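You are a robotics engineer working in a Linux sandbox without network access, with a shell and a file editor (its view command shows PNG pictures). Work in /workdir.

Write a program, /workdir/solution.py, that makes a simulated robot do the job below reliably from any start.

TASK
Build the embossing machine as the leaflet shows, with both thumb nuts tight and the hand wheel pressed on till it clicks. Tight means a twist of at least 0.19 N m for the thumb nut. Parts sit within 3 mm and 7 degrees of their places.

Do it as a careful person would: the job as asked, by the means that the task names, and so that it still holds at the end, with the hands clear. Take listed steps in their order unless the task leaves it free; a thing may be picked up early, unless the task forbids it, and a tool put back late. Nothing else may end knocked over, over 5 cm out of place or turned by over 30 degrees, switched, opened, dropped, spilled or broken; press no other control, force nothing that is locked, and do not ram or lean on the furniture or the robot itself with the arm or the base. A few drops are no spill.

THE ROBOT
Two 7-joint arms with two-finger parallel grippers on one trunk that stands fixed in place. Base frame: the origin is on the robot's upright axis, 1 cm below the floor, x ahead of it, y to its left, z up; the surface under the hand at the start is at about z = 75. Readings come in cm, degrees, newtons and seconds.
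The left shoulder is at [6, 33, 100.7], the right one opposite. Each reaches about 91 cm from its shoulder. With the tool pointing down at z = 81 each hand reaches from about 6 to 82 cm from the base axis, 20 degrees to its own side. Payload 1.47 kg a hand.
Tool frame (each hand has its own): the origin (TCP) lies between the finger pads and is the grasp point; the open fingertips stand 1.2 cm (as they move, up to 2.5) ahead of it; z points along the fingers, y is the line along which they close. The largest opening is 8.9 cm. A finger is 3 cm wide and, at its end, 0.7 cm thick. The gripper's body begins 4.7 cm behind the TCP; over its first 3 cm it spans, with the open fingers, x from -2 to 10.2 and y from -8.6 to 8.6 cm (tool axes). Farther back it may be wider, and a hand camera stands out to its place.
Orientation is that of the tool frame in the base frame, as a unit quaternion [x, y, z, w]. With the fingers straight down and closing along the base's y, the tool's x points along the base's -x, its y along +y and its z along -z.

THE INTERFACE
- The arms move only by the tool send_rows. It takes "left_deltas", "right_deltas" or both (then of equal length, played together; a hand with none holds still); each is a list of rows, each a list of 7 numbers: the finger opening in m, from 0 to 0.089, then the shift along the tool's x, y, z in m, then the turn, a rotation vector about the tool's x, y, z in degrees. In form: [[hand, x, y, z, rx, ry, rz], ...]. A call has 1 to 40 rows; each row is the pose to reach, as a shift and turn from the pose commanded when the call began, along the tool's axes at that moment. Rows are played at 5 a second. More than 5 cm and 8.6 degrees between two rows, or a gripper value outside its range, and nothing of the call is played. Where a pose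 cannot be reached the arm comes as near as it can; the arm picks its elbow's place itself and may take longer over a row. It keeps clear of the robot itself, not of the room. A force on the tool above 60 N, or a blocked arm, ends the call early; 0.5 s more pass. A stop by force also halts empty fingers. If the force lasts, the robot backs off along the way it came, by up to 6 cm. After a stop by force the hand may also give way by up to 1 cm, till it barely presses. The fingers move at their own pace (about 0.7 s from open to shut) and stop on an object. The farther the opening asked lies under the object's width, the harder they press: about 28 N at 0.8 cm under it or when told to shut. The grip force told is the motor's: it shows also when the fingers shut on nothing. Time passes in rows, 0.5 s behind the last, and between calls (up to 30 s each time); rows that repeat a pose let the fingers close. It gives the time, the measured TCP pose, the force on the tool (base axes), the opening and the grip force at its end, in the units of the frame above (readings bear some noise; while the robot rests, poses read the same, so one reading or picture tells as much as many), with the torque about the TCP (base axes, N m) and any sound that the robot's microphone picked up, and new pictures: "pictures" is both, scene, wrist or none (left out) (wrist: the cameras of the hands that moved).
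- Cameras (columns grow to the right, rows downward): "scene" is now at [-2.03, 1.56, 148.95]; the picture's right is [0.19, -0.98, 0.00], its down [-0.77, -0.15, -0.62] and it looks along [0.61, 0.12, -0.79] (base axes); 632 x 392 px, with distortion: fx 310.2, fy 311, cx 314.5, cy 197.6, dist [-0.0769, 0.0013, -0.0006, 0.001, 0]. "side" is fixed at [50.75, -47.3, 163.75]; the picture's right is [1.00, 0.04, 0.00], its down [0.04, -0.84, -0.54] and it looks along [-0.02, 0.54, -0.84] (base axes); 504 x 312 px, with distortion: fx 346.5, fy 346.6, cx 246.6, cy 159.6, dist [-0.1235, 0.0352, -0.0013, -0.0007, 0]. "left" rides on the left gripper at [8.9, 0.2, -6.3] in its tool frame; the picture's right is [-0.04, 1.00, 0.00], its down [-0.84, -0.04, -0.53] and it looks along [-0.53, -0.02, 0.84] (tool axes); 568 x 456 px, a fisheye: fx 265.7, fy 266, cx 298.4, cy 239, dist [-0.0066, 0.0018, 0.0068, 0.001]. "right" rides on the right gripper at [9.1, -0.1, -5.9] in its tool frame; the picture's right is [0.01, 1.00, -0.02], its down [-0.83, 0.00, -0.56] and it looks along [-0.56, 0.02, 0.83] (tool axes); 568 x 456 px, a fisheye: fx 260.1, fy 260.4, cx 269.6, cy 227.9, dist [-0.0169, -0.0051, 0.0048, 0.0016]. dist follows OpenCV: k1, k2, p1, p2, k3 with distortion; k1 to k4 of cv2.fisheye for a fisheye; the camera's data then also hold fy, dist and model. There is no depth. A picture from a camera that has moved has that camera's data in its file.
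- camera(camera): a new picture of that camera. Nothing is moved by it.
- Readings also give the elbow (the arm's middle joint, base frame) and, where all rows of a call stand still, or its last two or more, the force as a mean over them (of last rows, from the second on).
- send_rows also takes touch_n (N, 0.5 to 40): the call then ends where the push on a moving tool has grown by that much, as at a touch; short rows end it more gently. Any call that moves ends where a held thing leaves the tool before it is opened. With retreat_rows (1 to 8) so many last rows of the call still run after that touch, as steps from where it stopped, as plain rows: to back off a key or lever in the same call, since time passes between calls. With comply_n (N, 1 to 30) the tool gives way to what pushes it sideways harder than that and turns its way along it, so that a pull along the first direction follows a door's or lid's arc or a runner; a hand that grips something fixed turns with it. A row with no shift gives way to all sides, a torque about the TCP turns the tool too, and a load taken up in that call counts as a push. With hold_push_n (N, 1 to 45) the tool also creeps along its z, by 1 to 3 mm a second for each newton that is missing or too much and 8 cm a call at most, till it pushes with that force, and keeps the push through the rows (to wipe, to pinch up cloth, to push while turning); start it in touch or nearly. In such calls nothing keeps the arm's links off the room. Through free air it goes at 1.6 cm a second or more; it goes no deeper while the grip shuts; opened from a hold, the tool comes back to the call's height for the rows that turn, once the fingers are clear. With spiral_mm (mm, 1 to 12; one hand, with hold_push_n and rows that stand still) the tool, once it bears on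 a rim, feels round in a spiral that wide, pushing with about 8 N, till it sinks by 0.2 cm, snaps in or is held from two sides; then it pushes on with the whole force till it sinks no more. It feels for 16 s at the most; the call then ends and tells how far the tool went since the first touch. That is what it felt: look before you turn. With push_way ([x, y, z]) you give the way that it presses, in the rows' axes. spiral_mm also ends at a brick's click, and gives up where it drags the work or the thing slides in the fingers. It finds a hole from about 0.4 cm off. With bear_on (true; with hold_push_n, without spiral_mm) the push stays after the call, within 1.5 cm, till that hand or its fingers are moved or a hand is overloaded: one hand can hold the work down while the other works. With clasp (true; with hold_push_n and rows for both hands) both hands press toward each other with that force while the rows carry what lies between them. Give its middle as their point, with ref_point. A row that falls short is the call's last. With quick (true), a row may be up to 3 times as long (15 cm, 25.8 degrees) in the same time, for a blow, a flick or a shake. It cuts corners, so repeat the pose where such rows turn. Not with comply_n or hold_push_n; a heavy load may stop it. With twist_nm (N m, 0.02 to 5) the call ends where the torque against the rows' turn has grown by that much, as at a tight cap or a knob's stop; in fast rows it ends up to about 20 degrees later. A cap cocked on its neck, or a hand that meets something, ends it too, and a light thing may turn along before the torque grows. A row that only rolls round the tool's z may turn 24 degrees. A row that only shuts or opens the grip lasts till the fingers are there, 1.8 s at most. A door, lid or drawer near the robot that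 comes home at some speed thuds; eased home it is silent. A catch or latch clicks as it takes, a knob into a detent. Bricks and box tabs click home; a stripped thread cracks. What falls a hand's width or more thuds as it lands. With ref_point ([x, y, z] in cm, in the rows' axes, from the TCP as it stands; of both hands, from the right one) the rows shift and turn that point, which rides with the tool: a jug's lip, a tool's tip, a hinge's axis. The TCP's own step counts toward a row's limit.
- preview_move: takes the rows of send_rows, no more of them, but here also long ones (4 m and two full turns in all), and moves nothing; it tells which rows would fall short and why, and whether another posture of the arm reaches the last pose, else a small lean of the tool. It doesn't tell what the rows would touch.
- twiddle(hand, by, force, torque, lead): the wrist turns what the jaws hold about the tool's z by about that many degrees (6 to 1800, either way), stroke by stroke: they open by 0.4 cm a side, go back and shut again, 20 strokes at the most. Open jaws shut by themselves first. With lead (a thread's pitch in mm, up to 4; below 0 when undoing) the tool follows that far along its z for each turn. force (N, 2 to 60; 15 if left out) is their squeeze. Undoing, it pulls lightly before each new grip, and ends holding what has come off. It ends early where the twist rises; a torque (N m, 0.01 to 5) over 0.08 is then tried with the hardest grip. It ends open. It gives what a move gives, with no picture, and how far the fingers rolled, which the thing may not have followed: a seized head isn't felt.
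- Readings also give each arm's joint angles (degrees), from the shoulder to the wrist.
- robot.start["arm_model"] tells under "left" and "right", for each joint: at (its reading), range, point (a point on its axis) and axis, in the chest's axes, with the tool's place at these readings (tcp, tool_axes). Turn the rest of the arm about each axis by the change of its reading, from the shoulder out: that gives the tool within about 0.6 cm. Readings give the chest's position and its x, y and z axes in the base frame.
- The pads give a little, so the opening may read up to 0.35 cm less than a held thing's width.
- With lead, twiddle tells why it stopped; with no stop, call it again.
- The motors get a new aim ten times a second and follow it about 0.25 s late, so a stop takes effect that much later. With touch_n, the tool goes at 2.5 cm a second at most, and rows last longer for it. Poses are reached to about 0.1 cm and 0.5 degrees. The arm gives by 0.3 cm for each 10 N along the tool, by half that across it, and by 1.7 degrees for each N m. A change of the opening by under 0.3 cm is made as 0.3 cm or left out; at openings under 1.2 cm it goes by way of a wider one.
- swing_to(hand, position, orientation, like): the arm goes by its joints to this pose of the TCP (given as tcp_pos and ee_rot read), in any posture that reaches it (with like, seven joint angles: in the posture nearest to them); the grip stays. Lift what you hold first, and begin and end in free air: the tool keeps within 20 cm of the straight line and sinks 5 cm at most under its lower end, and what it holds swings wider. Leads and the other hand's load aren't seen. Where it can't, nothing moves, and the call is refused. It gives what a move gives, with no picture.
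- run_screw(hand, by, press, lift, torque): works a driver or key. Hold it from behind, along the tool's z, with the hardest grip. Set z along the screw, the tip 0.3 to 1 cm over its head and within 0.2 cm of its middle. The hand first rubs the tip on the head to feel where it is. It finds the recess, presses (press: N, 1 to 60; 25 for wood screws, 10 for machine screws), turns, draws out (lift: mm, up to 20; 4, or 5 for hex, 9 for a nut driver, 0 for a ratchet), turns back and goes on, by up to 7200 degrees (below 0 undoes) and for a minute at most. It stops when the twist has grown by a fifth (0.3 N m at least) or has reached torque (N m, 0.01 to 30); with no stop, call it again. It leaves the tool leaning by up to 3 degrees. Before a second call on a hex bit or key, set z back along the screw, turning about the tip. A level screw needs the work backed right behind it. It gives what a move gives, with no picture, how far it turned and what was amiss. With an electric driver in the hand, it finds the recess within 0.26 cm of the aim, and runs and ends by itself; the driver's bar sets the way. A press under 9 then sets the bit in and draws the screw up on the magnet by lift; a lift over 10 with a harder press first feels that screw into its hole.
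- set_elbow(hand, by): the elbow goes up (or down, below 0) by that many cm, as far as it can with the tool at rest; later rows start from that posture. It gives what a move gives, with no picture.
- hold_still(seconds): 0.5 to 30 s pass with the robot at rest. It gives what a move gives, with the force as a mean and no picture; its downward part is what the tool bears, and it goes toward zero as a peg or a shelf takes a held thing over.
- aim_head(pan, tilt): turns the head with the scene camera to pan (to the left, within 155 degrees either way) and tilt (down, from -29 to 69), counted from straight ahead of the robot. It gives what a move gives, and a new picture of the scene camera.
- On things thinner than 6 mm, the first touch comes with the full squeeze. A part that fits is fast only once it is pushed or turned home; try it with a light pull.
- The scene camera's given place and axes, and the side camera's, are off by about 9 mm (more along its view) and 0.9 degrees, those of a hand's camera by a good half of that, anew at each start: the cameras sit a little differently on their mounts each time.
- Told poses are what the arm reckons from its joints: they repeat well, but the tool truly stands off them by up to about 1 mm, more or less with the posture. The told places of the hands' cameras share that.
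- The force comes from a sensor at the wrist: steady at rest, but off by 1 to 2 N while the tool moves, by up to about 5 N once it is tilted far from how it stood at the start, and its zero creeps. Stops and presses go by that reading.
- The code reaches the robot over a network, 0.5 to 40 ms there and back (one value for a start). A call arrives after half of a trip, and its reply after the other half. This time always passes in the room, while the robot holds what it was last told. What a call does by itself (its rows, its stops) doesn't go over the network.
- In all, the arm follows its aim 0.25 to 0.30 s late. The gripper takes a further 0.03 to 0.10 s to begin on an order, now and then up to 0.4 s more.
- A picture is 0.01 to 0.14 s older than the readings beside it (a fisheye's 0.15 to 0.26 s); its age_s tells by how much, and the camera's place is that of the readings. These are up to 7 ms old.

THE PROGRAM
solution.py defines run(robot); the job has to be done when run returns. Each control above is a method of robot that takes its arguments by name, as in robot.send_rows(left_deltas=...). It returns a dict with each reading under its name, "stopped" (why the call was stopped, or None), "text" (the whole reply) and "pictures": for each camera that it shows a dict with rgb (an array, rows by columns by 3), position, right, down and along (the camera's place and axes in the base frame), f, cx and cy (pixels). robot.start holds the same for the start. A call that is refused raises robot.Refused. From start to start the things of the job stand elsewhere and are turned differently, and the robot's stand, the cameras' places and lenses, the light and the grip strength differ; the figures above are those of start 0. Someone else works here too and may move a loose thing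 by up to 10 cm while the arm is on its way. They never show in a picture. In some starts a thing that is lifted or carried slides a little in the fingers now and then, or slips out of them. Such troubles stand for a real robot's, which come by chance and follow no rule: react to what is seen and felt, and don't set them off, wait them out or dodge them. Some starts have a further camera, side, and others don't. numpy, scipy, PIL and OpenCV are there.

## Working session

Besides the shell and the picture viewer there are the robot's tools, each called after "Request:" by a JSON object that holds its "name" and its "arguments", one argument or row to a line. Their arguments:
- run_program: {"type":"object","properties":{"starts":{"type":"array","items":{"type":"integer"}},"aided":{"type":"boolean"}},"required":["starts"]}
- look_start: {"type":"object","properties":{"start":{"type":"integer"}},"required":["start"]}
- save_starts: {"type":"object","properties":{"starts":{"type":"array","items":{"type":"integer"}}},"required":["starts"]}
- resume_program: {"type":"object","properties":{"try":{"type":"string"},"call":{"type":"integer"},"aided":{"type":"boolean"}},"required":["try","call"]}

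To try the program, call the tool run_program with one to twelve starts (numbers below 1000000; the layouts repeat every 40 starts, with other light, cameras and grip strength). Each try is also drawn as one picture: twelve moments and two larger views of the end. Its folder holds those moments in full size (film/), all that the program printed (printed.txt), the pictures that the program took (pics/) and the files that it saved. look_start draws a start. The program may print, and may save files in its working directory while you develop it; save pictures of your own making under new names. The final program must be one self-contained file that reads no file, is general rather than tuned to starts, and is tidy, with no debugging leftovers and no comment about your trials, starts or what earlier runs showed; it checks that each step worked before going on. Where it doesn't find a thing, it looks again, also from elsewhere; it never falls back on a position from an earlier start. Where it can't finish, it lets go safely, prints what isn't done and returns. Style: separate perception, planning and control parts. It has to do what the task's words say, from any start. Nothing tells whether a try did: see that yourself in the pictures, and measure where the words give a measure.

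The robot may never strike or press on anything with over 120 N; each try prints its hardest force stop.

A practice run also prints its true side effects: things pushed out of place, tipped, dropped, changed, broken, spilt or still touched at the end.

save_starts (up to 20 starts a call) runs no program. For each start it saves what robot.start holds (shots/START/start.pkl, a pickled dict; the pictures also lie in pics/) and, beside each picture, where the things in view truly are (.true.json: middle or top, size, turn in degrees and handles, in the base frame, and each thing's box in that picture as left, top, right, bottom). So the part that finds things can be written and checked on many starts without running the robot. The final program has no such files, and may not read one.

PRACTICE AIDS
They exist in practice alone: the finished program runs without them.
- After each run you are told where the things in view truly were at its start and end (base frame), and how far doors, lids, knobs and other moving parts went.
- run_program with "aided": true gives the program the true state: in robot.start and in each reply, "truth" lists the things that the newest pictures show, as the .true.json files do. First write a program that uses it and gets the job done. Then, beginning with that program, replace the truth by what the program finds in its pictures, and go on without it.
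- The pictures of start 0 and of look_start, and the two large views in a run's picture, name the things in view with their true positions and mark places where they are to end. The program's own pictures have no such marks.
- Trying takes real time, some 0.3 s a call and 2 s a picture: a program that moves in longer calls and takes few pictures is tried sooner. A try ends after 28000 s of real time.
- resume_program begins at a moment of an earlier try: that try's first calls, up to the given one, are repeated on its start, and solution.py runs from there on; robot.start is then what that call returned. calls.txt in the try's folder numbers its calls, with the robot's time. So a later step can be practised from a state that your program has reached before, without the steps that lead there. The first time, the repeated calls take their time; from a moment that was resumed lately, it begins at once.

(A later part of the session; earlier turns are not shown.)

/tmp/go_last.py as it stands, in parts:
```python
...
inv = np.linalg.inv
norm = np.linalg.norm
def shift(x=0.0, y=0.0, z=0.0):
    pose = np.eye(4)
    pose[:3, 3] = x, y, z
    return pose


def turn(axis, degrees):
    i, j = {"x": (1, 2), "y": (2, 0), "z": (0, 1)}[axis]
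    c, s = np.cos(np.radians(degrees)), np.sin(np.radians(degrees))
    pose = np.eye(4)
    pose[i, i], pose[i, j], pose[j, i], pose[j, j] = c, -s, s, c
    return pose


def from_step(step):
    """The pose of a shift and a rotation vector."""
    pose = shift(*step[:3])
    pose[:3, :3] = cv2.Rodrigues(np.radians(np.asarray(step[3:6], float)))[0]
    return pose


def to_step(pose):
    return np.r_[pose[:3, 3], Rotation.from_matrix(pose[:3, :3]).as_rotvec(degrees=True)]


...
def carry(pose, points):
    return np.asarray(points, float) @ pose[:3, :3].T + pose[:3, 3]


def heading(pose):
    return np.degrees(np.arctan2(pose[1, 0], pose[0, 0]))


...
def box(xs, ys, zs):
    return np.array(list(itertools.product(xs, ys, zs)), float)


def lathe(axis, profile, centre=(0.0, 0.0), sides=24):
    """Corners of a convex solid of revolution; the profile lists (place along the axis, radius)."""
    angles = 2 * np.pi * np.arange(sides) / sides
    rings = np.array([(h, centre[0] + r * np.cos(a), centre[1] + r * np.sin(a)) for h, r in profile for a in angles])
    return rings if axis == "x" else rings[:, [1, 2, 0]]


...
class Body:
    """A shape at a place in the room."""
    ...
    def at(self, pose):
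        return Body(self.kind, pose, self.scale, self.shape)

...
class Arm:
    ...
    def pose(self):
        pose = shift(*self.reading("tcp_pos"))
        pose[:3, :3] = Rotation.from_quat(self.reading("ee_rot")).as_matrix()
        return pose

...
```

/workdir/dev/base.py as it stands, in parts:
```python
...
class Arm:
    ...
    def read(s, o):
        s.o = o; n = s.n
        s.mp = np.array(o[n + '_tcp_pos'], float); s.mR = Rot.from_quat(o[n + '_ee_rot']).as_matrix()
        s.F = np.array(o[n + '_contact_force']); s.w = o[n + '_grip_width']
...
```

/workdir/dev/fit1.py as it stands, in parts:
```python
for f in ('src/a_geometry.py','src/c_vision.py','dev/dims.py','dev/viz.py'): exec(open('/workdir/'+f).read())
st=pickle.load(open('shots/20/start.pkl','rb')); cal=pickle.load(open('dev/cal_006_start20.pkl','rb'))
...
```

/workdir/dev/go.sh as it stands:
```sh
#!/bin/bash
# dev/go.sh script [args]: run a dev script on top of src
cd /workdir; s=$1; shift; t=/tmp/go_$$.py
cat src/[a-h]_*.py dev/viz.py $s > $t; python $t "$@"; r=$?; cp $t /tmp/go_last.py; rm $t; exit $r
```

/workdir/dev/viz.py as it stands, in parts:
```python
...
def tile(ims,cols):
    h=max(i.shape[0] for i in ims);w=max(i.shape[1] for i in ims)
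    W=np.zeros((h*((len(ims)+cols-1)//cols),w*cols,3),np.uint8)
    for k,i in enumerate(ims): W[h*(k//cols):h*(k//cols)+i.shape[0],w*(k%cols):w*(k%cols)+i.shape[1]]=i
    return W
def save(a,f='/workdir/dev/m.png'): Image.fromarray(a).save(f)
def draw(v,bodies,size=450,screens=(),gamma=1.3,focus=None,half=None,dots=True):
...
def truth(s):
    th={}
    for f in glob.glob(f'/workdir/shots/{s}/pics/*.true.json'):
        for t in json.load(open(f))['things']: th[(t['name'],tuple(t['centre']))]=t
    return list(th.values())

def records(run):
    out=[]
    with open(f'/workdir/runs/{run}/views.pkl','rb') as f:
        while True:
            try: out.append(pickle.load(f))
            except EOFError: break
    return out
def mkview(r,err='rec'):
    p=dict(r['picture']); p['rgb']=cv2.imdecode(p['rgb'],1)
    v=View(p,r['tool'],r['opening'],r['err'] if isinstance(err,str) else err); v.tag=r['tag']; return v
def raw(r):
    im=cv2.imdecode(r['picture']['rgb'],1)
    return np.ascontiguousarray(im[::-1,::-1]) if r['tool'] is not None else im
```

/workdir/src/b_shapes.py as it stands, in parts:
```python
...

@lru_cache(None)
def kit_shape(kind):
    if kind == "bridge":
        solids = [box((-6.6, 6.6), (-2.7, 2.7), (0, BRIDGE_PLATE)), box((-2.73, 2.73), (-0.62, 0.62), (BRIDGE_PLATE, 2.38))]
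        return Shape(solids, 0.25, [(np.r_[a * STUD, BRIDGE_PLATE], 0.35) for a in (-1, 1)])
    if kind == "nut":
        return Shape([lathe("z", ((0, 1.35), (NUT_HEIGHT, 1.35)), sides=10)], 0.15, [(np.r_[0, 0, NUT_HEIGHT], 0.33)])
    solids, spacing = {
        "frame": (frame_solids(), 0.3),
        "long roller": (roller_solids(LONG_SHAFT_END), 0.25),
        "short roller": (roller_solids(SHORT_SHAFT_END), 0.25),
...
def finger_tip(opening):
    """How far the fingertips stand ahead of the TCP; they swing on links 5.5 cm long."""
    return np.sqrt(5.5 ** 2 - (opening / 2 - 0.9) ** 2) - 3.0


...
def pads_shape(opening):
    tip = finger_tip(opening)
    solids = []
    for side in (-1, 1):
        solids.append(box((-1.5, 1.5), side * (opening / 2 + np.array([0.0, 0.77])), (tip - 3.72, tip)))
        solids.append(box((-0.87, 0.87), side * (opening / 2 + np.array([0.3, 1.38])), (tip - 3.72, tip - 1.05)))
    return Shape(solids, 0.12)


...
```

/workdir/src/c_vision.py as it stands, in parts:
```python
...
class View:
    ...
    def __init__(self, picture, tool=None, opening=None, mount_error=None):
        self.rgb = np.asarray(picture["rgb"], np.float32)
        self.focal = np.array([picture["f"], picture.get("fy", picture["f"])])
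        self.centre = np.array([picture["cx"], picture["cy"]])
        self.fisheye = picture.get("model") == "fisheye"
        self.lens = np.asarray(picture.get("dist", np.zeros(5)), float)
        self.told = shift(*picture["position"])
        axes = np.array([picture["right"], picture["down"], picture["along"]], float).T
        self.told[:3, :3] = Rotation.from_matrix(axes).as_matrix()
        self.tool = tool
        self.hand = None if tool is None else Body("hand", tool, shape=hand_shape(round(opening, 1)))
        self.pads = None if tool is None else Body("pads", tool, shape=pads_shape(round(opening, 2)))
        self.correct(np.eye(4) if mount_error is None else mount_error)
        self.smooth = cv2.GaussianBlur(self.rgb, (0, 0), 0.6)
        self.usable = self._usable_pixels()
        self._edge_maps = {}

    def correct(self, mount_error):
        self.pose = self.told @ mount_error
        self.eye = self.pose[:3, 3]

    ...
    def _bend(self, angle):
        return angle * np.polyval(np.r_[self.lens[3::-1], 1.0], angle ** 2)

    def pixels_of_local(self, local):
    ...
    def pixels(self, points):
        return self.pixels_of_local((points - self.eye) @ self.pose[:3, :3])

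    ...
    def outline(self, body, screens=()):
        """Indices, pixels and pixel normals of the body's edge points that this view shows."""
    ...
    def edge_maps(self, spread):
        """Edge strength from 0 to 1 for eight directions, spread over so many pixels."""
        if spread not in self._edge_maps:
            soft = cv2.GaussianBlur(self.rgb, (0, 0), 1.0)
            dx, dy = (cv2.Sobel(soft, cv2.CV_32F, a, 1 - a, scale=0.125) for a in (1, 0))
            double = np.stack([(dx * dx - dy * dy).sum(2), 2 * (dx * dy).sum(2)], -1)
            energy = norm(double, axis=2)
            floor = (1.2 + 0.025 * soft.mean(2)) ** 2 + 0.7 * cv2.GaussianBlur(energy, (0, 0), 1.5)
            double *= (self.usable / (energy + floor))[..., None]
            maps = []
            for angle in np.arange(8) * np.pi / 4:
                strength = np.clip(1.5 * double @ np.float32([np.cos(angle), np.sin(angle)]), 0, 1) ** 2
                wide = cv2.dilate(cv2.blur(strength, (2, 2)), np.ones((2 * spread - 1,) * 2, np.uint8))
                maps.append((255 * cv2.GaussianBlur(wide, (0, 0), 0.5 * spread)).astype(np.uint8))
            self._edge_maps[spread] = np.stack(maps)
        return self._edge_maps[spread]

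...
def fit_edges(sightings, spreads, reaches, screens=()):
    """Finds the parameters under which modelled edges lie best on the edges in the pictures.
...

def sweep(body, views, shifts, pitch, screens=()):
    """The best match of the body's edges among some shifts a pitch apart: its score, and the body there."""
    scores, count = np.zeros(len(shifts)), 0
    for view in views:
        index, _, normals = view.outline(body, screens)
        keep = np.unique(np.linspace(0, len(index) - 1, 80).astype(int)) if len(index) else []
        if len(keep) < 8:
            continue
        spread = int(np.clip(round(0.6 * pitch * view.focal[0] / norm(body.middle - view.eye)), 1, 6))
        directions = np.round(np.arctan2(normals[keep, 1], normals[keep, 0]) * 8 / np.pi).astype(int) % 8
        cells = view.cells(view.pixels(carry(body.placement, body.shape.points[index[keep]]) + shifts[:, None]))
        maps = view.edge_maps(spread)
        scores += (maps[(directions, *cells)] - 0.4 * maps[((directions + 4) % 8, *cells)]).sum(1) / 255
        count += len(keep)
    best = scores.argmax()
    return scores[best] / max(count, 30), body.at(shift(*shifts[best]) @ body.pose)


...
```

```bash
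cd /workdir && cat dev/fit3.py | head -50; cat > dev/t2.py <<'EOF'
R=records('011_start14')
for t in R[-1]['truth'][:5]+R[-1]['truth'][-2:]: print(t)
runs=sorted(glob.glob('/workdir/runs/01[01]_*'))
save(tile([cv2.resize(raw(records(r.split('/')[-1])[2]),None,fx=.75,fy=.75,interpolation=cv2.INTER_AREA) for r in runs],4))
EOF
dev/go.sh dev/t2.py
```

```text
exec(open('dev/fit1.py').read().split("if __name__")[0])
cal.update(left=np.array([-.75,-.3,.055,.365,-.19,-.674]),right=np.array([-.058,.484,1.16,-.27,.016,.1]))
fs=sorted(glob.glob('runs/008_start20/pics/*left.png'))[1:]
pv=[V(f,w) for f,w in zip(fs,(8.88,6,4,2.6,1.4))]+R6(14,18,36,42,48,54)
vs=R6(1,2,3,5,6,11,12,30,32,33,34)
T=shift(58.2,-6.6,74.45)@turn('z',-73.4); s=1.035; d=dict(FRAME); keys=[k for k in d if k not in ('by',)]
Ts={h:T for h in cal}; e=dict(PADS); pk=[k for k in e if k not in ('tip',)]
for it in range(5):
    P=Param(frame_solids,d,keys,.3); Q={w:Param(lambda d:pads_solids(d,w),e,pk,.1) for w in set(v.w for v in pv)}; n=25+len(keys)
    def sight(x):
        sh=P(x[25:n]); out=[]
        for v in vs:
            o=0 if v.h=='left' else 12
            out.append((v,seen(v,Body('frame',Ts[v.h]@from_step(x[o:o+6]),s+x[24],sh),x[o+6:o+12])))
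        return out+[(v,seen(v,Body('pads',v.tool,1,Q[v.w](x[n:])),x[6:12] if v.h=='left' else x[18:24])) for v in pv]
    x,sup=fit_edges(sight,([1,1,1,.1,.1,3]+[1]*6)*2+[.05]+[0 if it==0 else .3]*(len(keys)+len(pk)),(6,4,3,2) if it<1 else (2,2))
    for h,o in (('left',0),('right',12)):
        Ts[h]=Ts[h]@from_step(x[o:o+6]); cal[h]=to_step(from_step(cal[h])@from_step(x[o+6:o+12]))
    for v in vs+pv: v.correct(from_step(cal[v.h]))
    s+=x[24]
    for k,q in zip(keys,x[25:n]): d[k]=round(float(d[k]+q),3)
    for k,q in zip(pk,x[n:]): e[k]=round(float(e[k]+q),3)
for h in cal: print(h,to_step(Ts[h]),cal[h])
print(sup,s,d,e,sep='\n'); pickle.dump(cal,open('dev/cal2.pkl','wb'))
sh=Shape(frame_solids(d)[0],.3)
for v in vs:
    b,su=refine(Body('frame',Ts[v.h],s,sh),[v],[1,1,1,2,2,2],(3,2,2)); print(v.h,to_step(b.pose),round(su,2))
ims=[]
def part(name,fn,d,T,ns,fixed,sp,spread,show):
    vs=R6(*ns); d=dict(d); keys=[k for k in d if k not in fixed]
    for it in range(4):
        P=Param(fn,d,keys,sp)
        def sight(x):
            sh=P(x[6:6+len(keys)]); J=x[6+len(keys):].reshape(-1,3)
            return [(v,Body(name,shift(*j)@T@from_step(x[:6]),1.04,sh)) for v,j in zip(vs,J)]
        x,sup=fit_edges(sight,spread+[0 if it==0 else .2]*len(keys)+[.004]*(3*len(vs)),(6,4,3,2) if it<2 else (2,2,2))
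        T=T@from_step(x[:6])
        for k,q in zip(keys,x[6:]): d[k]=round(float(d[k]+q),3)
    print(name,round(sup,2),to_step(T),d)
    S,H=fn(d)
    for i in show: ims.append(draw(vs[i],[Body(name,T,1.04,Shape(S,sp,H))],370,gamma=1.7))
part('long',roller_solids,ROLL,shift(53.2,14.3,77.2)@turn('z',-73)@shift(-.78),(18,23,25,26,27),(),.2,[1,1,1,0,.01,3],(1,4))
part('short',roller_solids,{**ROLL,'end':6.75},shift(59.5,17,77.2)@turn('z',-73),(15,18,19,20,22,23),(),.2,[1,1,1,0,.01,3],(2,))
part('bridge',bridge_solids,BRIDGE,shift(66.5,18.4,75.9)@turn('z',-73),(14,15,16,18,19),(),.25,[1,1,1,.01,.01,3],(0,1))
part('wheel',wheel_solids,WHEEL,shift(50.5,-31.3,78.4)@turn('z',-107)@turn('y',3),(36,37,39,40,42),('h0',),.2,[1,1,1,3,3,3],(1,3))
part('block',block_solids,BLOCK,shift(45.1,-25.8,75.02)@turn('z',79),(36,42,43,45,46),(),.1,[1,1,1,0,0,5],(1,2,3,4))
part('nut',nut_solids,NUT,shift(49.6,-46.1,75.02)@turn('z',166),(48,49,51,52),(),.15,[1,1,1,0,0,15],(0,3))
part('plat',plat_solids,PLAT,shift(59.7,-33.1,75.02)@turn('z',67),(37,39,54,55,57,58),(),.25,[1,1,1,0,0,5],(0,4))
save(tile(ims,5))
{'name': 'long roller', 'centre': [49.0, 49.4, 77.0], 'size': [2.8, 2.8, 14.5], 'yaw': 1.0, 'tilt': 90, 'foot_top_z': [75.5, 78.5]}
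{'name': 'short roller', 'centre': [55.3, 50.2, 77.0], 'size': [2.8, 2.8, 13.0], 'yaw': 1.0, 'tilt': 90, 'foot_top_z': [75.5, 78.5]}
{'name': 'top bridge', 'centre': [65.6, 52.3, 76.9], 'size': [12.7, 5.2, 2.4], 'yaw': -125.0, 'tilt': 13, 'foot_top_z': [74.4, 79.4]}
{'name': 'bearing block', 'centre': [64.5, -6.6, 75.9], 'size': [1.3, 1.7, 1.9], 'yaw': 57.0, 'tilt': 0, 'foot_top_z': [75.0, 76.9]}
{'name': 'bearing block', 'centre': [55.4, 3.3, 75.0], 'size': [1.3, 1.7, 1.9], 'yaw': 16.0, 'tilt': 90, 'foot_top_z': [74.4, 75.7]}
{'name': 'roller board', 'centre': [56.4, 50.0, 75.5], 'size': [17.3, 21.2, 2.2], 'yaw': -89.0, 'tilt': 0, 'foot_top_z': [74.4, 76.6]}
{'name': 'embosser leaflet', 'centre': [94.2, 27.1, 87.7], 'size': [42.0, 19.3, 26.5], 'yaw': -87.0, 'tilt': 0, 'foot_top_z': [74.4, 100.9]}
```

View /workdir/dev/m.png

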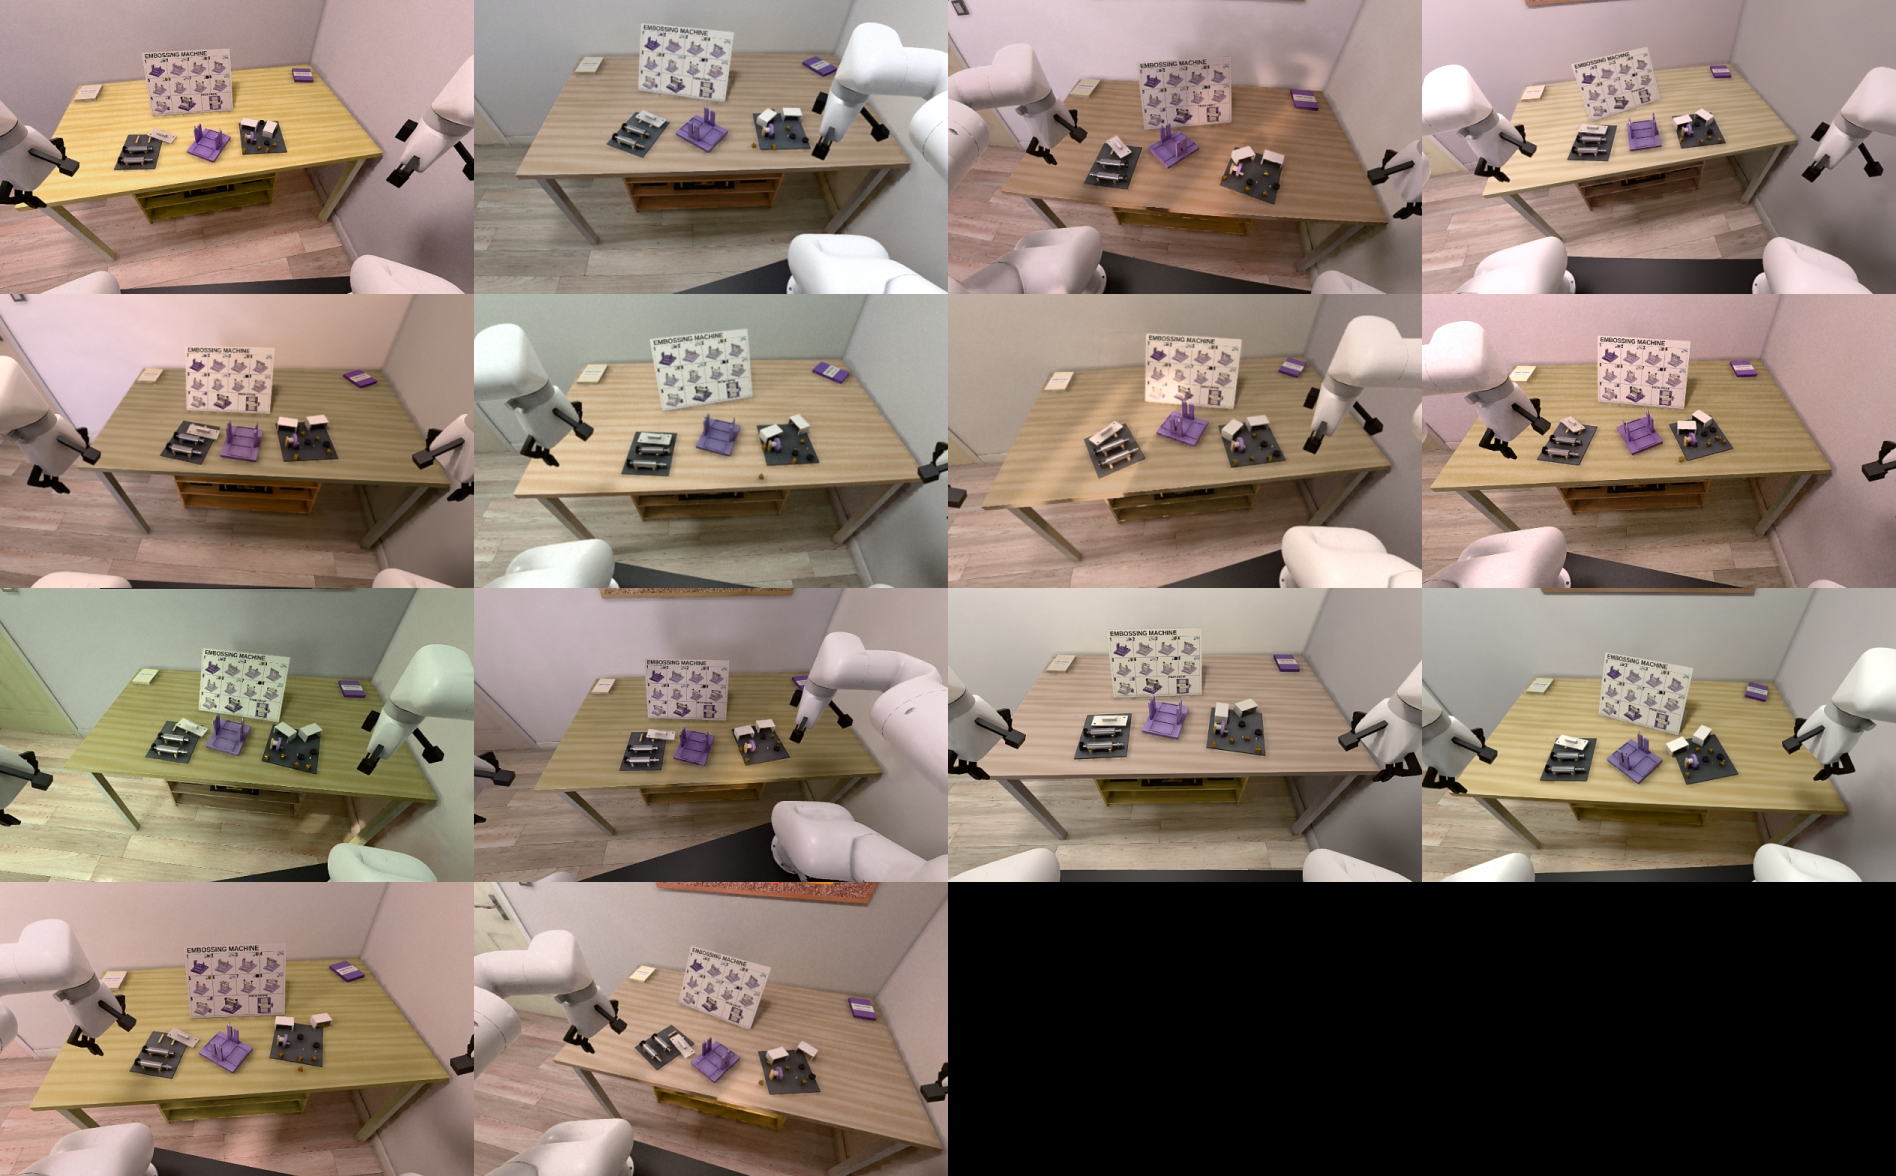

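```bash
cd /workdir && python - <<'EOF'
s=open('src/c_vision.py').read()
i=s.index('def sweep(')
s=s[:i]+'''def match_scores(sightings, shifts, pitch, screens=()):
    """How well the edges of bodies match their views, for shifts that lie a pitch apart in the bodies' axes."""
    scores, count = np.zeros(len(shifts)), 0
    for view, body in sightings:
        index, _, normals = view.outline(body, screens)
        if len(index) < 8:
            continue
        keep = np.unique(np.linspace(0, len(index) - 1, 90).astype(int))
        spread = int(np.clip(round(0.6 * pitch * view.focal[0] / norm(body.middle - view.eye)), 1, 6))
        directions = np.round(np.arctan2(normals[keep, 1], normals[keep, 0]) * 8 / np.pi).astype(int) % 8
        seen_from = inv(view.pose) @ body.pose
        local = carry(seen_from, body.scale * body.shape.points[index[keep]]).astype(np.float32)
        cells = view.cells(view.pixels_of_local(local + (shifts @ seen_from[:3, :3].T).astype(np.float32)[:, None]))
        scores += view.edge_maps(spread)[(directions, *cells)].sum(1) / 100
        count += len(keep)
    return scores / max(count, 30)


def sweep(bodies, views, shifts, pitch, screens=()):
    """Each of the bodies at its best shift, the best match first."""
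    found = []
    for body in bodies:
        scores = match_scores([(view, body) for view in views], shifts @ body.pose[:3, :3], pitch, screens)
        found.append((scores.max(), body.at(shift(*shifts[scores.argmax()]) @ body.pose)))
    return [body for _, body in sorted(found, key=lambda entry: -entry[0])]


def grid(extent, pitch, heights=(0.0,)):
    line = pitch * np.arange(-round(extent / pitch), round(extent / pitch) + 1)
    return box(line, line, heights)


'''
s=s.replace('''                maps.append((255 * cv2.GaussianBlur(wide, (0, 0), 0.5 * spread)).astype(np.uint8))
            self._edge_maps[spread] = np.stack(maps)
''','''                maps.append(cv2.GaussianBlur(wide, (0, 0), 0.5 * spread))
            self._edge_maps[spread] = (100 * np.stack(maps) - 40 * np.roll(maps, 4, axis=0)).astype(np.int8)
''').replace('"""Edge strength from 0 to 1 for eight directions, spread over so many pixels."""','"""Edge strength, up to 100, for eight directions, spread over so many pixels; a crossing edge counts against."""')
s=s.replace('''        return angle * np.polyval(np.r_[self.lens[3::-1], 1.0], angle ** 2)
''','''        k1, k2, k3, k4 = self.lens[:4].tolist()
        square = angle * angle
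        return angle * (1 + square * (k1 + square * (k2 + square * (k3 + square * k4))))
''')
open('src/c_vision.py','w').write(s)
EOF
cat > src/d_finding.py <<'EOF'
def mount_from_pads(views):
    """A first estimate of how far a hand's camera sits off its told place, from where it shows the finger pads."""
    shifts = grid(1.5, 0.125, np.arange(-2.2, 2.3, 0.2))
    scores = match_scores([(view, view.pads) for view in views],
                          shifts @ (inv(views[0].tool) @ views[0].pose)[:3, :3].T, 0.18)
    return inv(views[0].told) @ views[0].pose @ shift(*-shifts[(scores - 0.02 * norm(shifts, axis=1)).argmax()])


def calibrate(views, frame, scale_spread):
    """Fits the frame and the camera's mount together to the views of one hand, and corrects the views."""
    for reaches, spread in (((12, 9, 6, 4), 0.3), ((5, 3, 2, 2), 1.0)):
        def changed(values):
            return Body("frame", frame.pose @ from_step(values[:6]), frame.scale + values[6])

        def sightings(values):
            back = inv(from_step(values[7:]))
            return [(view, body.at(view.pose @ back @ inv(view.pose) @ body.pose))
                    for view in views for body in (changed(values), view.pads)]

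        values, support = fit_edges(sightings, [1, 1, 1, 0, 0, 5, scale_spread] + [spread] * 6, reaches)
        frame, mount_error = changed(values), inv(views[0].told) @ views[0].pose @ from_step(values[7:])
        for view in views:
            view.correct(mount_error)
    return frame, mount_error, support


EOF
cat >> dev/viz.py <<'EOF'
def alltruth(R):
    T={}
    for r in R:
        for t in r['truth'] or []: T[(t['name'],tuple(t['centre']))]=t
    return list(T.values())
def named(T,n): return [t for t in T if t['name']==n]
SETS=[r.split('/')[-1] for r in sorted(glob.glob('/workdir/runs/01[012]_*'))]
EOF
cat > dev/t3.py <<'EOF'
out={}
for run in SETS:
    R=records(run); T=alltruth(R)+truth(run.split('start')[1]); f=named(T,'embosser frame')[0]
    for side,ix in (('left',(3,4,5)),('right',(9,10,11))):
        t0=time.time(); vs=[mkview(R[i]) for i in ix]
        E=mount_from_pads(vs); [v.correct(E) for v in vs]; t1=time.time()
        c=np.array(f['centre'][:2])+[1.3,-1.1]
        b=sweep([Body('frame',shift(*c,74)@turn('z',a)) for a in range(-180,0,5)],vs,grid(4,.5,(-1,0,1)),.7)[0]; t2=time.time()
        b2,E2,sup=calibrate(vs,b,.1)
        print(run,side,E[:3,3],to_step(E2).round(2),'err',(b2.pose[:3,3]-np.r_[f['centre'][:2],f['foot_top_z'][0]]).round(2),round(heading(b2.pose)-f['yaw'],1),round(b2.scale/(f['size'][1]/17.4),3),round(sup,2),np.round([t1-t0,t2-t1,time.time()-t2],1))
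        out[run,side]=(E2,b2.pose,b2.scale)
pickle.dump(out,open('dev/cal3.pkl','wb'))
EOF
dev/go.sh dev/t3.py
```

```text
010_start1 left [-0.25  0.25 -0.4 ] [-0.28  0.16 -0.46 -0.29  0.45  0.35] err [-2.7 -5.1 -1. ] -62.0 1.067 0.66 [0.5 0.4 0.2]
010_start1 right [ 0.125 -0.25  -0.4  ] [ 0.1  -0.32 -0.54 -0.21  0.18 -0.1 ] err [-2.7 -5.1 -1. ] -62.0 1.067 0.72 [0.3 0.3 0.2]
010_start15 left [-0.  -0.5  1. ] [-0.03 -0.47  0.97 -0.25 -0.05 -0.24] err [-0.   -0.09 -0.04] 0.4 0.997 0.8 [0.3 0.9 0.4]
010_start15 right [-0.125  0.125 -0.4  ] [-0.18  0.12 -0.41 -0.02  0.15 -0.79] err [-2.7 -5.1 -1.8] -128.0 1.061 0.7 [0.3 0.4 0.2]
011_start0 left [ 0.125  0.25  -0.4  ] [ 0.11  0.37 -0.37  0.13  0.24  0.42] err [-2.7 -5.1 -1.9] -50.0 1.006 0.63 [0.4 0.4 0.2]
011_start0 right [-0.5   -0.125  0.2  ] [-0.47 -0.13  0.14  0.11 -0.02  0.52] err [-0.05  0.07 -0.1 ] 0.6 0.998 0.82 [0.3 0.9 0.4]
011_start10 left [-0.75   0.125  0.4  ] [-0.71  0.17  0.39  0.13 -0.36 -0.44] err [-0.01  0.03 -0.2 ] -0.6 1.005 0.74 [0.4 0.8 0.4]
011_start10 right [ 0.375 -0.125  0.8  ] [ 0.39 -0.22  0.89 -0.68  0.08  0.06] err [ 0.01 -0.09 -0.18] -0.7 0.994 0.76 [0.3 0.8 0.4]
011_start11 left [ 0.  -0.   0.8] [ 0.    0.08  0.86  0.06 -0.09 -0.06] err [-0.07  0.02 -0.09] 0.2 0.996 0.77 [0.3 0.8 0.4]
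011_start11 right [-0.375 -0.25   0.2  ] [-0.51 -0.24  0.15 -0.5   0.4   0.09] err [-0.18  0.14 -0.27] -0.1 1.0 0.7 [0.3 0.9 0.4]
011_start12 left [-0.25   0.375 -0.6  ] [-0.26  0.45 -0.6   0.34  0.37  0.05] err [-2.7 -5.1 -1.6] -81.0 1.061 0.65 [0.3 0.4 0.2]
011_start12 right [ 0.125 -0.125  0.2  ] [ 0.12 -0.22  0.24 -0.05  0.23 -0.31] err [ 0.11  0.   -0.23] -0.0 1.002 0.71 [0.3 0.8 0.4]
011_start13 left [-0.25  -0.375  0.4  ] [-0.29 -0.45  0.26 -0.55 -0.03 -0.1 ] err [ 0.12 -0.05 -0.39] -0.2 1.006 0.76 [0.4 0.9 0.4]
011_start13 right [0.5  0.25 0.2 ] [ 0.42  0.19  0.13 -0.16  0.27  0.1 ] err [-2.7 -5.1 -1.7] -140.0 0.983 0.63 [0.3 0.3 0.2]
011_start14 left [0.  0.5 0.6] [ 0.09  0.45  0.5  -0.21  0.27  0.74] err [ 0.04 -0.02 -0.14] -0.7 0.998 0.69 [0.3 0.8 0.4]
011_start14 right [-0.    -0.375 -0.2  ] [-0.05 -0.33 -0.28  0.02  0.2  -0.22] err [ 0.16  0.09 -0.26] 0.6 1.005 0.67 [0.3 0.8 0.3]
011_start17 left [-0.375  0.375  0.4  ] [-0.31  0.45  0.32 -0.13 -0.29  0.39] err [-0.1  -0.01  0.31] -0.7 0.983 0.68 [0.4 0.8 0.4]
011_start17 right [ 0.375  0.125 -0.2  ] [ 0.48  0.04 -0.28 -0.48 -0.25  0.3 ] err [-2.7 -5.1 -1.8] -62.0 0.93 0.53 [0.3 0.4 0.2]
011_start2 left [0.125 0.    0.8  ] [ 0.07 -0.16  0.74 -0.68  0.13  0.14] err [-0.03  0.04  0.02] -0.2 0.992 0.73 [0.3 0.9 0.4]
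011_start2 right [ 0.125  0.5   -0.2  ] [ 0.2   0.47 -0.27 -0.08 -0.26  0.06] err [-2.7 -5.1 -1.4] -58.0 0.989 0.63 [0.3 0.4 0.2]
011_start3 left [-0.5  -0.25 -1.  ] [-0.61 -0.22 -1.04 -0.18  0.33 -0.22] err [-2.7 -5.1 -1.3] -76.0 0.926 0.77 [0.4 0.4 0.2]
011_start3 right [ 0.125 -0.     0.6  ] [ 0.27  0.02  0.52  0.19 -0.61  0.4 ] err [ 0.05  0.1  -0.61] -1.1 1.012 0.7 [0.3 0.9 0.4]
011_start4 left [0.25 0.25 0.  ] [ 0.37  0.19 -0.06 -0.29 -0.18  0.44] err [ 0.05  0.08 -0.15] -0.1 0.998 0.75 [0.3 0.8 0.3]
011_start4 right [-0.25 -0.   -0.6 ] [-0.21  0.   -0.71  0.25 -0.08  0.04] err [-2.7 -5.1 -1.7] -137.0 0.967 0.67 [0.3 0.4 0.2]
011_start5 left [-0.125 -0.5   -1.2  ] [-0.09 -0.46 -1.29 -0.12 -0.41 -0.32] err [-2.7 -5.1 -1.2] -156.0 1.061 0.66 [0.4 0.3 0.2]
011_start5 right [0.25  0.125 0.4  ] [ 0.04  0.08  0.24  0.2   1.14 -0.47] err [ 0.    0.04 -0.36] 1.3 1.004 0.7 [0.3 0.8 0.4]
011_start7 left [-0.5  0.   0.2] [-0.4  -0.03  0.22 -0.49 -0.06  0.49] err [ 0.02  0.01 -0.03] -0.2 0.998 0.79 [0.4 0.8 0.4]
011_start7 right [ 0.125  0.375 -0.2  ] [ 0.18  0.43 -0.29 -0.07  0.11  0.52] err [-2.7 -5.1  0. ] -62.0 1.048 0.62 [0.3 0.4 0.2]
```

```bash
cd /workdir && python - <<'EOF'
s=open('src/b_shapes.py').read()
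old=s[s.index('@lru_cache(None)\ndef hand_shape'):s.index('    for side in (-1, 1):\n        def outward')]
s=s.replace(old,'''@lru_cache(None)
def hand_shape(opening, with_camera=True):
    """Fingers, links, housing, wrist, camera and bracket, in the tool's axes."""
    tip = finger_tip(opening)
    solids = [np.vstack([box((-2.2, 2.2), (-5.0, 5.0), (-4.7,)), box((-3.7, 3.7), (-4.4, 4.4), (-15.0,))]),
              lathe("z", ((-15.0, 4.5), (-30.0, 5.5)), sides=8)]
    if with_camera:
        solids.append(carry(shift(9.65, 0, -7.3) @ turn("y", -33), box((-1.35, 1.35), (-1.4, 1.4), (-1.35, 1.35))))
        solids.append(np.vstack([box((8.6,), (-0.6, 0.6), (-9.2, -8.0)), box((3.0,), (-0.6, 0.6), (-12.9, -11.5))]))
''')
open('src/b_shapes.py','w').write(s)
s=open('src/c_vision.py').read()
s=s.replace("hand_shape(round(opening, 1)))","hand_shape(round(opening, 1), False))")
open('src/c_vision.py','w').write(s)
s=open('dev/t3.py').read()
s=s.replace("        out[run,side]","        if run+side in sys.argv[1:]: ims+=[draw(v,[b2],470) for v in vs]+[draw(vs[1],[vs[1].pads],470,gamma=2)]\n        out[run,side]").replace("out={}","out={}; ims=[]").replace("side,E[:3,3],","side,")+"if ims: save(tile(ims,4))\n"
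open('dev/t3.py','w').write(s)
EOF
dev/go.sh dev/t3.py 011_start3right 011_start5right 011_start17left
```

```text
010_start1 left [-0.03  0.24 -0.51  0.23 -0.57  1.05] err [-0.08 -0.09 -0.32] -1.1 1.002 0.65 [0.5 1.  0.4]
010_start1 right [ 0.16 -0.35 -0.53 -0.35  0.09  0.36] err [-0.02 -0.05 -0.43] -0.9 1.001 0.78 [0.4 0.9 0.4]
010_start15 left [-0.03 -0.47  0.97 -0.25 -0.05 -0.24] err [-0.   -0.09 -0.04] 0.4 0.997 0.8 [0.4 0.9 0.4]
010_start15 right [-0.23  0.16 -0.43  0.2   0.38 -0.89] err [-0.01  0.   -0.22] 0.7 0.998 0.77 [0.3 0.9 0.4]
011_start0 left [ 0.11  0.33 -0.35 -0.13  0.2   0.41] err [-0.03  0.03 -0.2 ] 0.7 1.004 0.7 [0.4 0.9 0.4]
011_start0 right [-0.47 -0.13  0.14  0.11 -0.02  0.52] err [-0.05  0.07 -0.1 ] 0.6 0.998 0.82 [0.3 0.9 0.4]
011_start10 left [-0.71  0.17  0.39  0.13 -0.36 -0.44] err [-0.01  0.03 -0.2 ] -0.6 1.005 0.74 [0.4 0.9 0.4]
011_start10 right [ 0.39 -0.22  0.89 -0.68  0.08  0.06] err [ 0.01 -0.09 -0.18] -0.7 0.994 0.76 [0.3 0.9 0.4]
011_start11 left [ 0.    0.08  0.86  0.06 -0.09 -0.06] err [-0.07  0.02 -0.09] 0.2 0.996 0.77 [0.3 0.9 0.4]
011_start11 right [-0.51 -0.24  0.15 -0.5   0.4   0.09] err [-0.18  0.14 -0.27] -0.1 1.0 0.7 [0.3 0.8 0.4]
011_start12 left [-0.32  0.37 -0.56 -0.12  0.63 -0.14] err [-0.01  0.05 -0.12] -0.6 0.999 0.73 [0.3 0.8 0.4]
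011_start12 right [ 0.12 -0.22  0.24 -0.05  0.23 -0.31] err [ 0.11  0.   -0.23] -0.0 1.002 0.71 [0.4 0.8 0.4]
011_start13 left [-0.29 -0.45  0.26 -0.55 -0.03 -0.1 ] err [ 0.12 -0.05 -0.39] -0.2 1.006 0.76 [0.3 0.9 0.4]
011_start13 right [ 0.48  0.13  0.18 -0.58 -0.01  0.23] err [ 0.01 -0.   -0.05] -0.1 0.992 0.71 [0.4 0.9 0.4]
011_start14 left [ 0.09  0.45  0.5  -0.21  0.27  0.74] err [ 0.04 -0.02 -0.14] -0.7 0.998 0.69 [0.4 0.9 0.4]
011_start14 right [-0.15 -0.22 -0.33  0.67  0.53 -0.72] err [ 0.16  0.11 -0.38] 0.9 1.009 0.8 [0.3 0.9 0.4]
011_start17 left [-0.31  0.45  0.32 -0.13 -0.29  0.39] err [-0.1  -0.01  0.31] -0.7 0.983 0.68 [0.4 0.9 0.4]
011_start17 right [ 0.5   0.05 -0.3  -0.55 -0.15  0.8 ] err [ 0.08  0.01 -0.36] -0.6 1.011 0.65 [0.4 0.9 0.4]
011_start2 left [ 0.07 -0.16  0.74 -0.68  0.13  0.14] err [-0.03  0.04  0.02] -0.2 0.992 0.73 [0.4 0.9 0.4]
011_start2 right [ 0.12  0.42 -0.24 -0.39  0.09 -0.03] err [ 0.02  0.05 -0.15] 0.7 1.0 0.73 [0.3 0.9 0.4]
011_start3 left [-0.45 -0.17 -1.1   0.22 -0.16  0.46] err [ 0.02  0.03 -0.46] -0.9 1.009 0.77 [0.4 0.9 0.4]
011_start3 right [ 0.27  0.02  0.52  0.19 -0.61  0.4 ] err [ 0.05  0.1  -0.61] -1.1 1.012 0.7 [0.3 0.9 0.4]
011_start4 left [ 0.33  0.21 -0.07 -0.13 -0.01  0.38] err [ 0.01  0.05 -0.18] 0.1 0.999 0.78 [0.4 0.9 0.4]
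011_start4 right [-0.14 -0.07 -0.69 -0.05 -0.28  0.38] err [ 0.03 -0.06 -0.27] -0.4 1.003 0.73 [0.4 0.9 0.4]
011_start5 left [-0.07 -0.53 -1.26 -0.56 -0.51 -0.33] err [ 0.1   0.   -0.03] -0.1 0.995 0.76 [0.3 0.9 0.4]
011_start5 right [ 0.04  0.08  0.24  0.2   1.14 -0.47] err [ 0.    0.04 -0.36] 1.3 1.004 0.7 [0.4 0.9 0.5]
011_start7 left [-0.4  -0.03  0.22 -0.49 -0.06  0.49] err [ 0.02  0.01 -0.03] -0.2 0.998 0.79 [0.4 0.9 0.4]
011_start7 right [ 0.19  0.45 -0.3   0.09  0.03  0.57] err [-0.06  0.04 -0.2 ] -0.3 1.003 0.72 [0.3 0.9 0.4]
```

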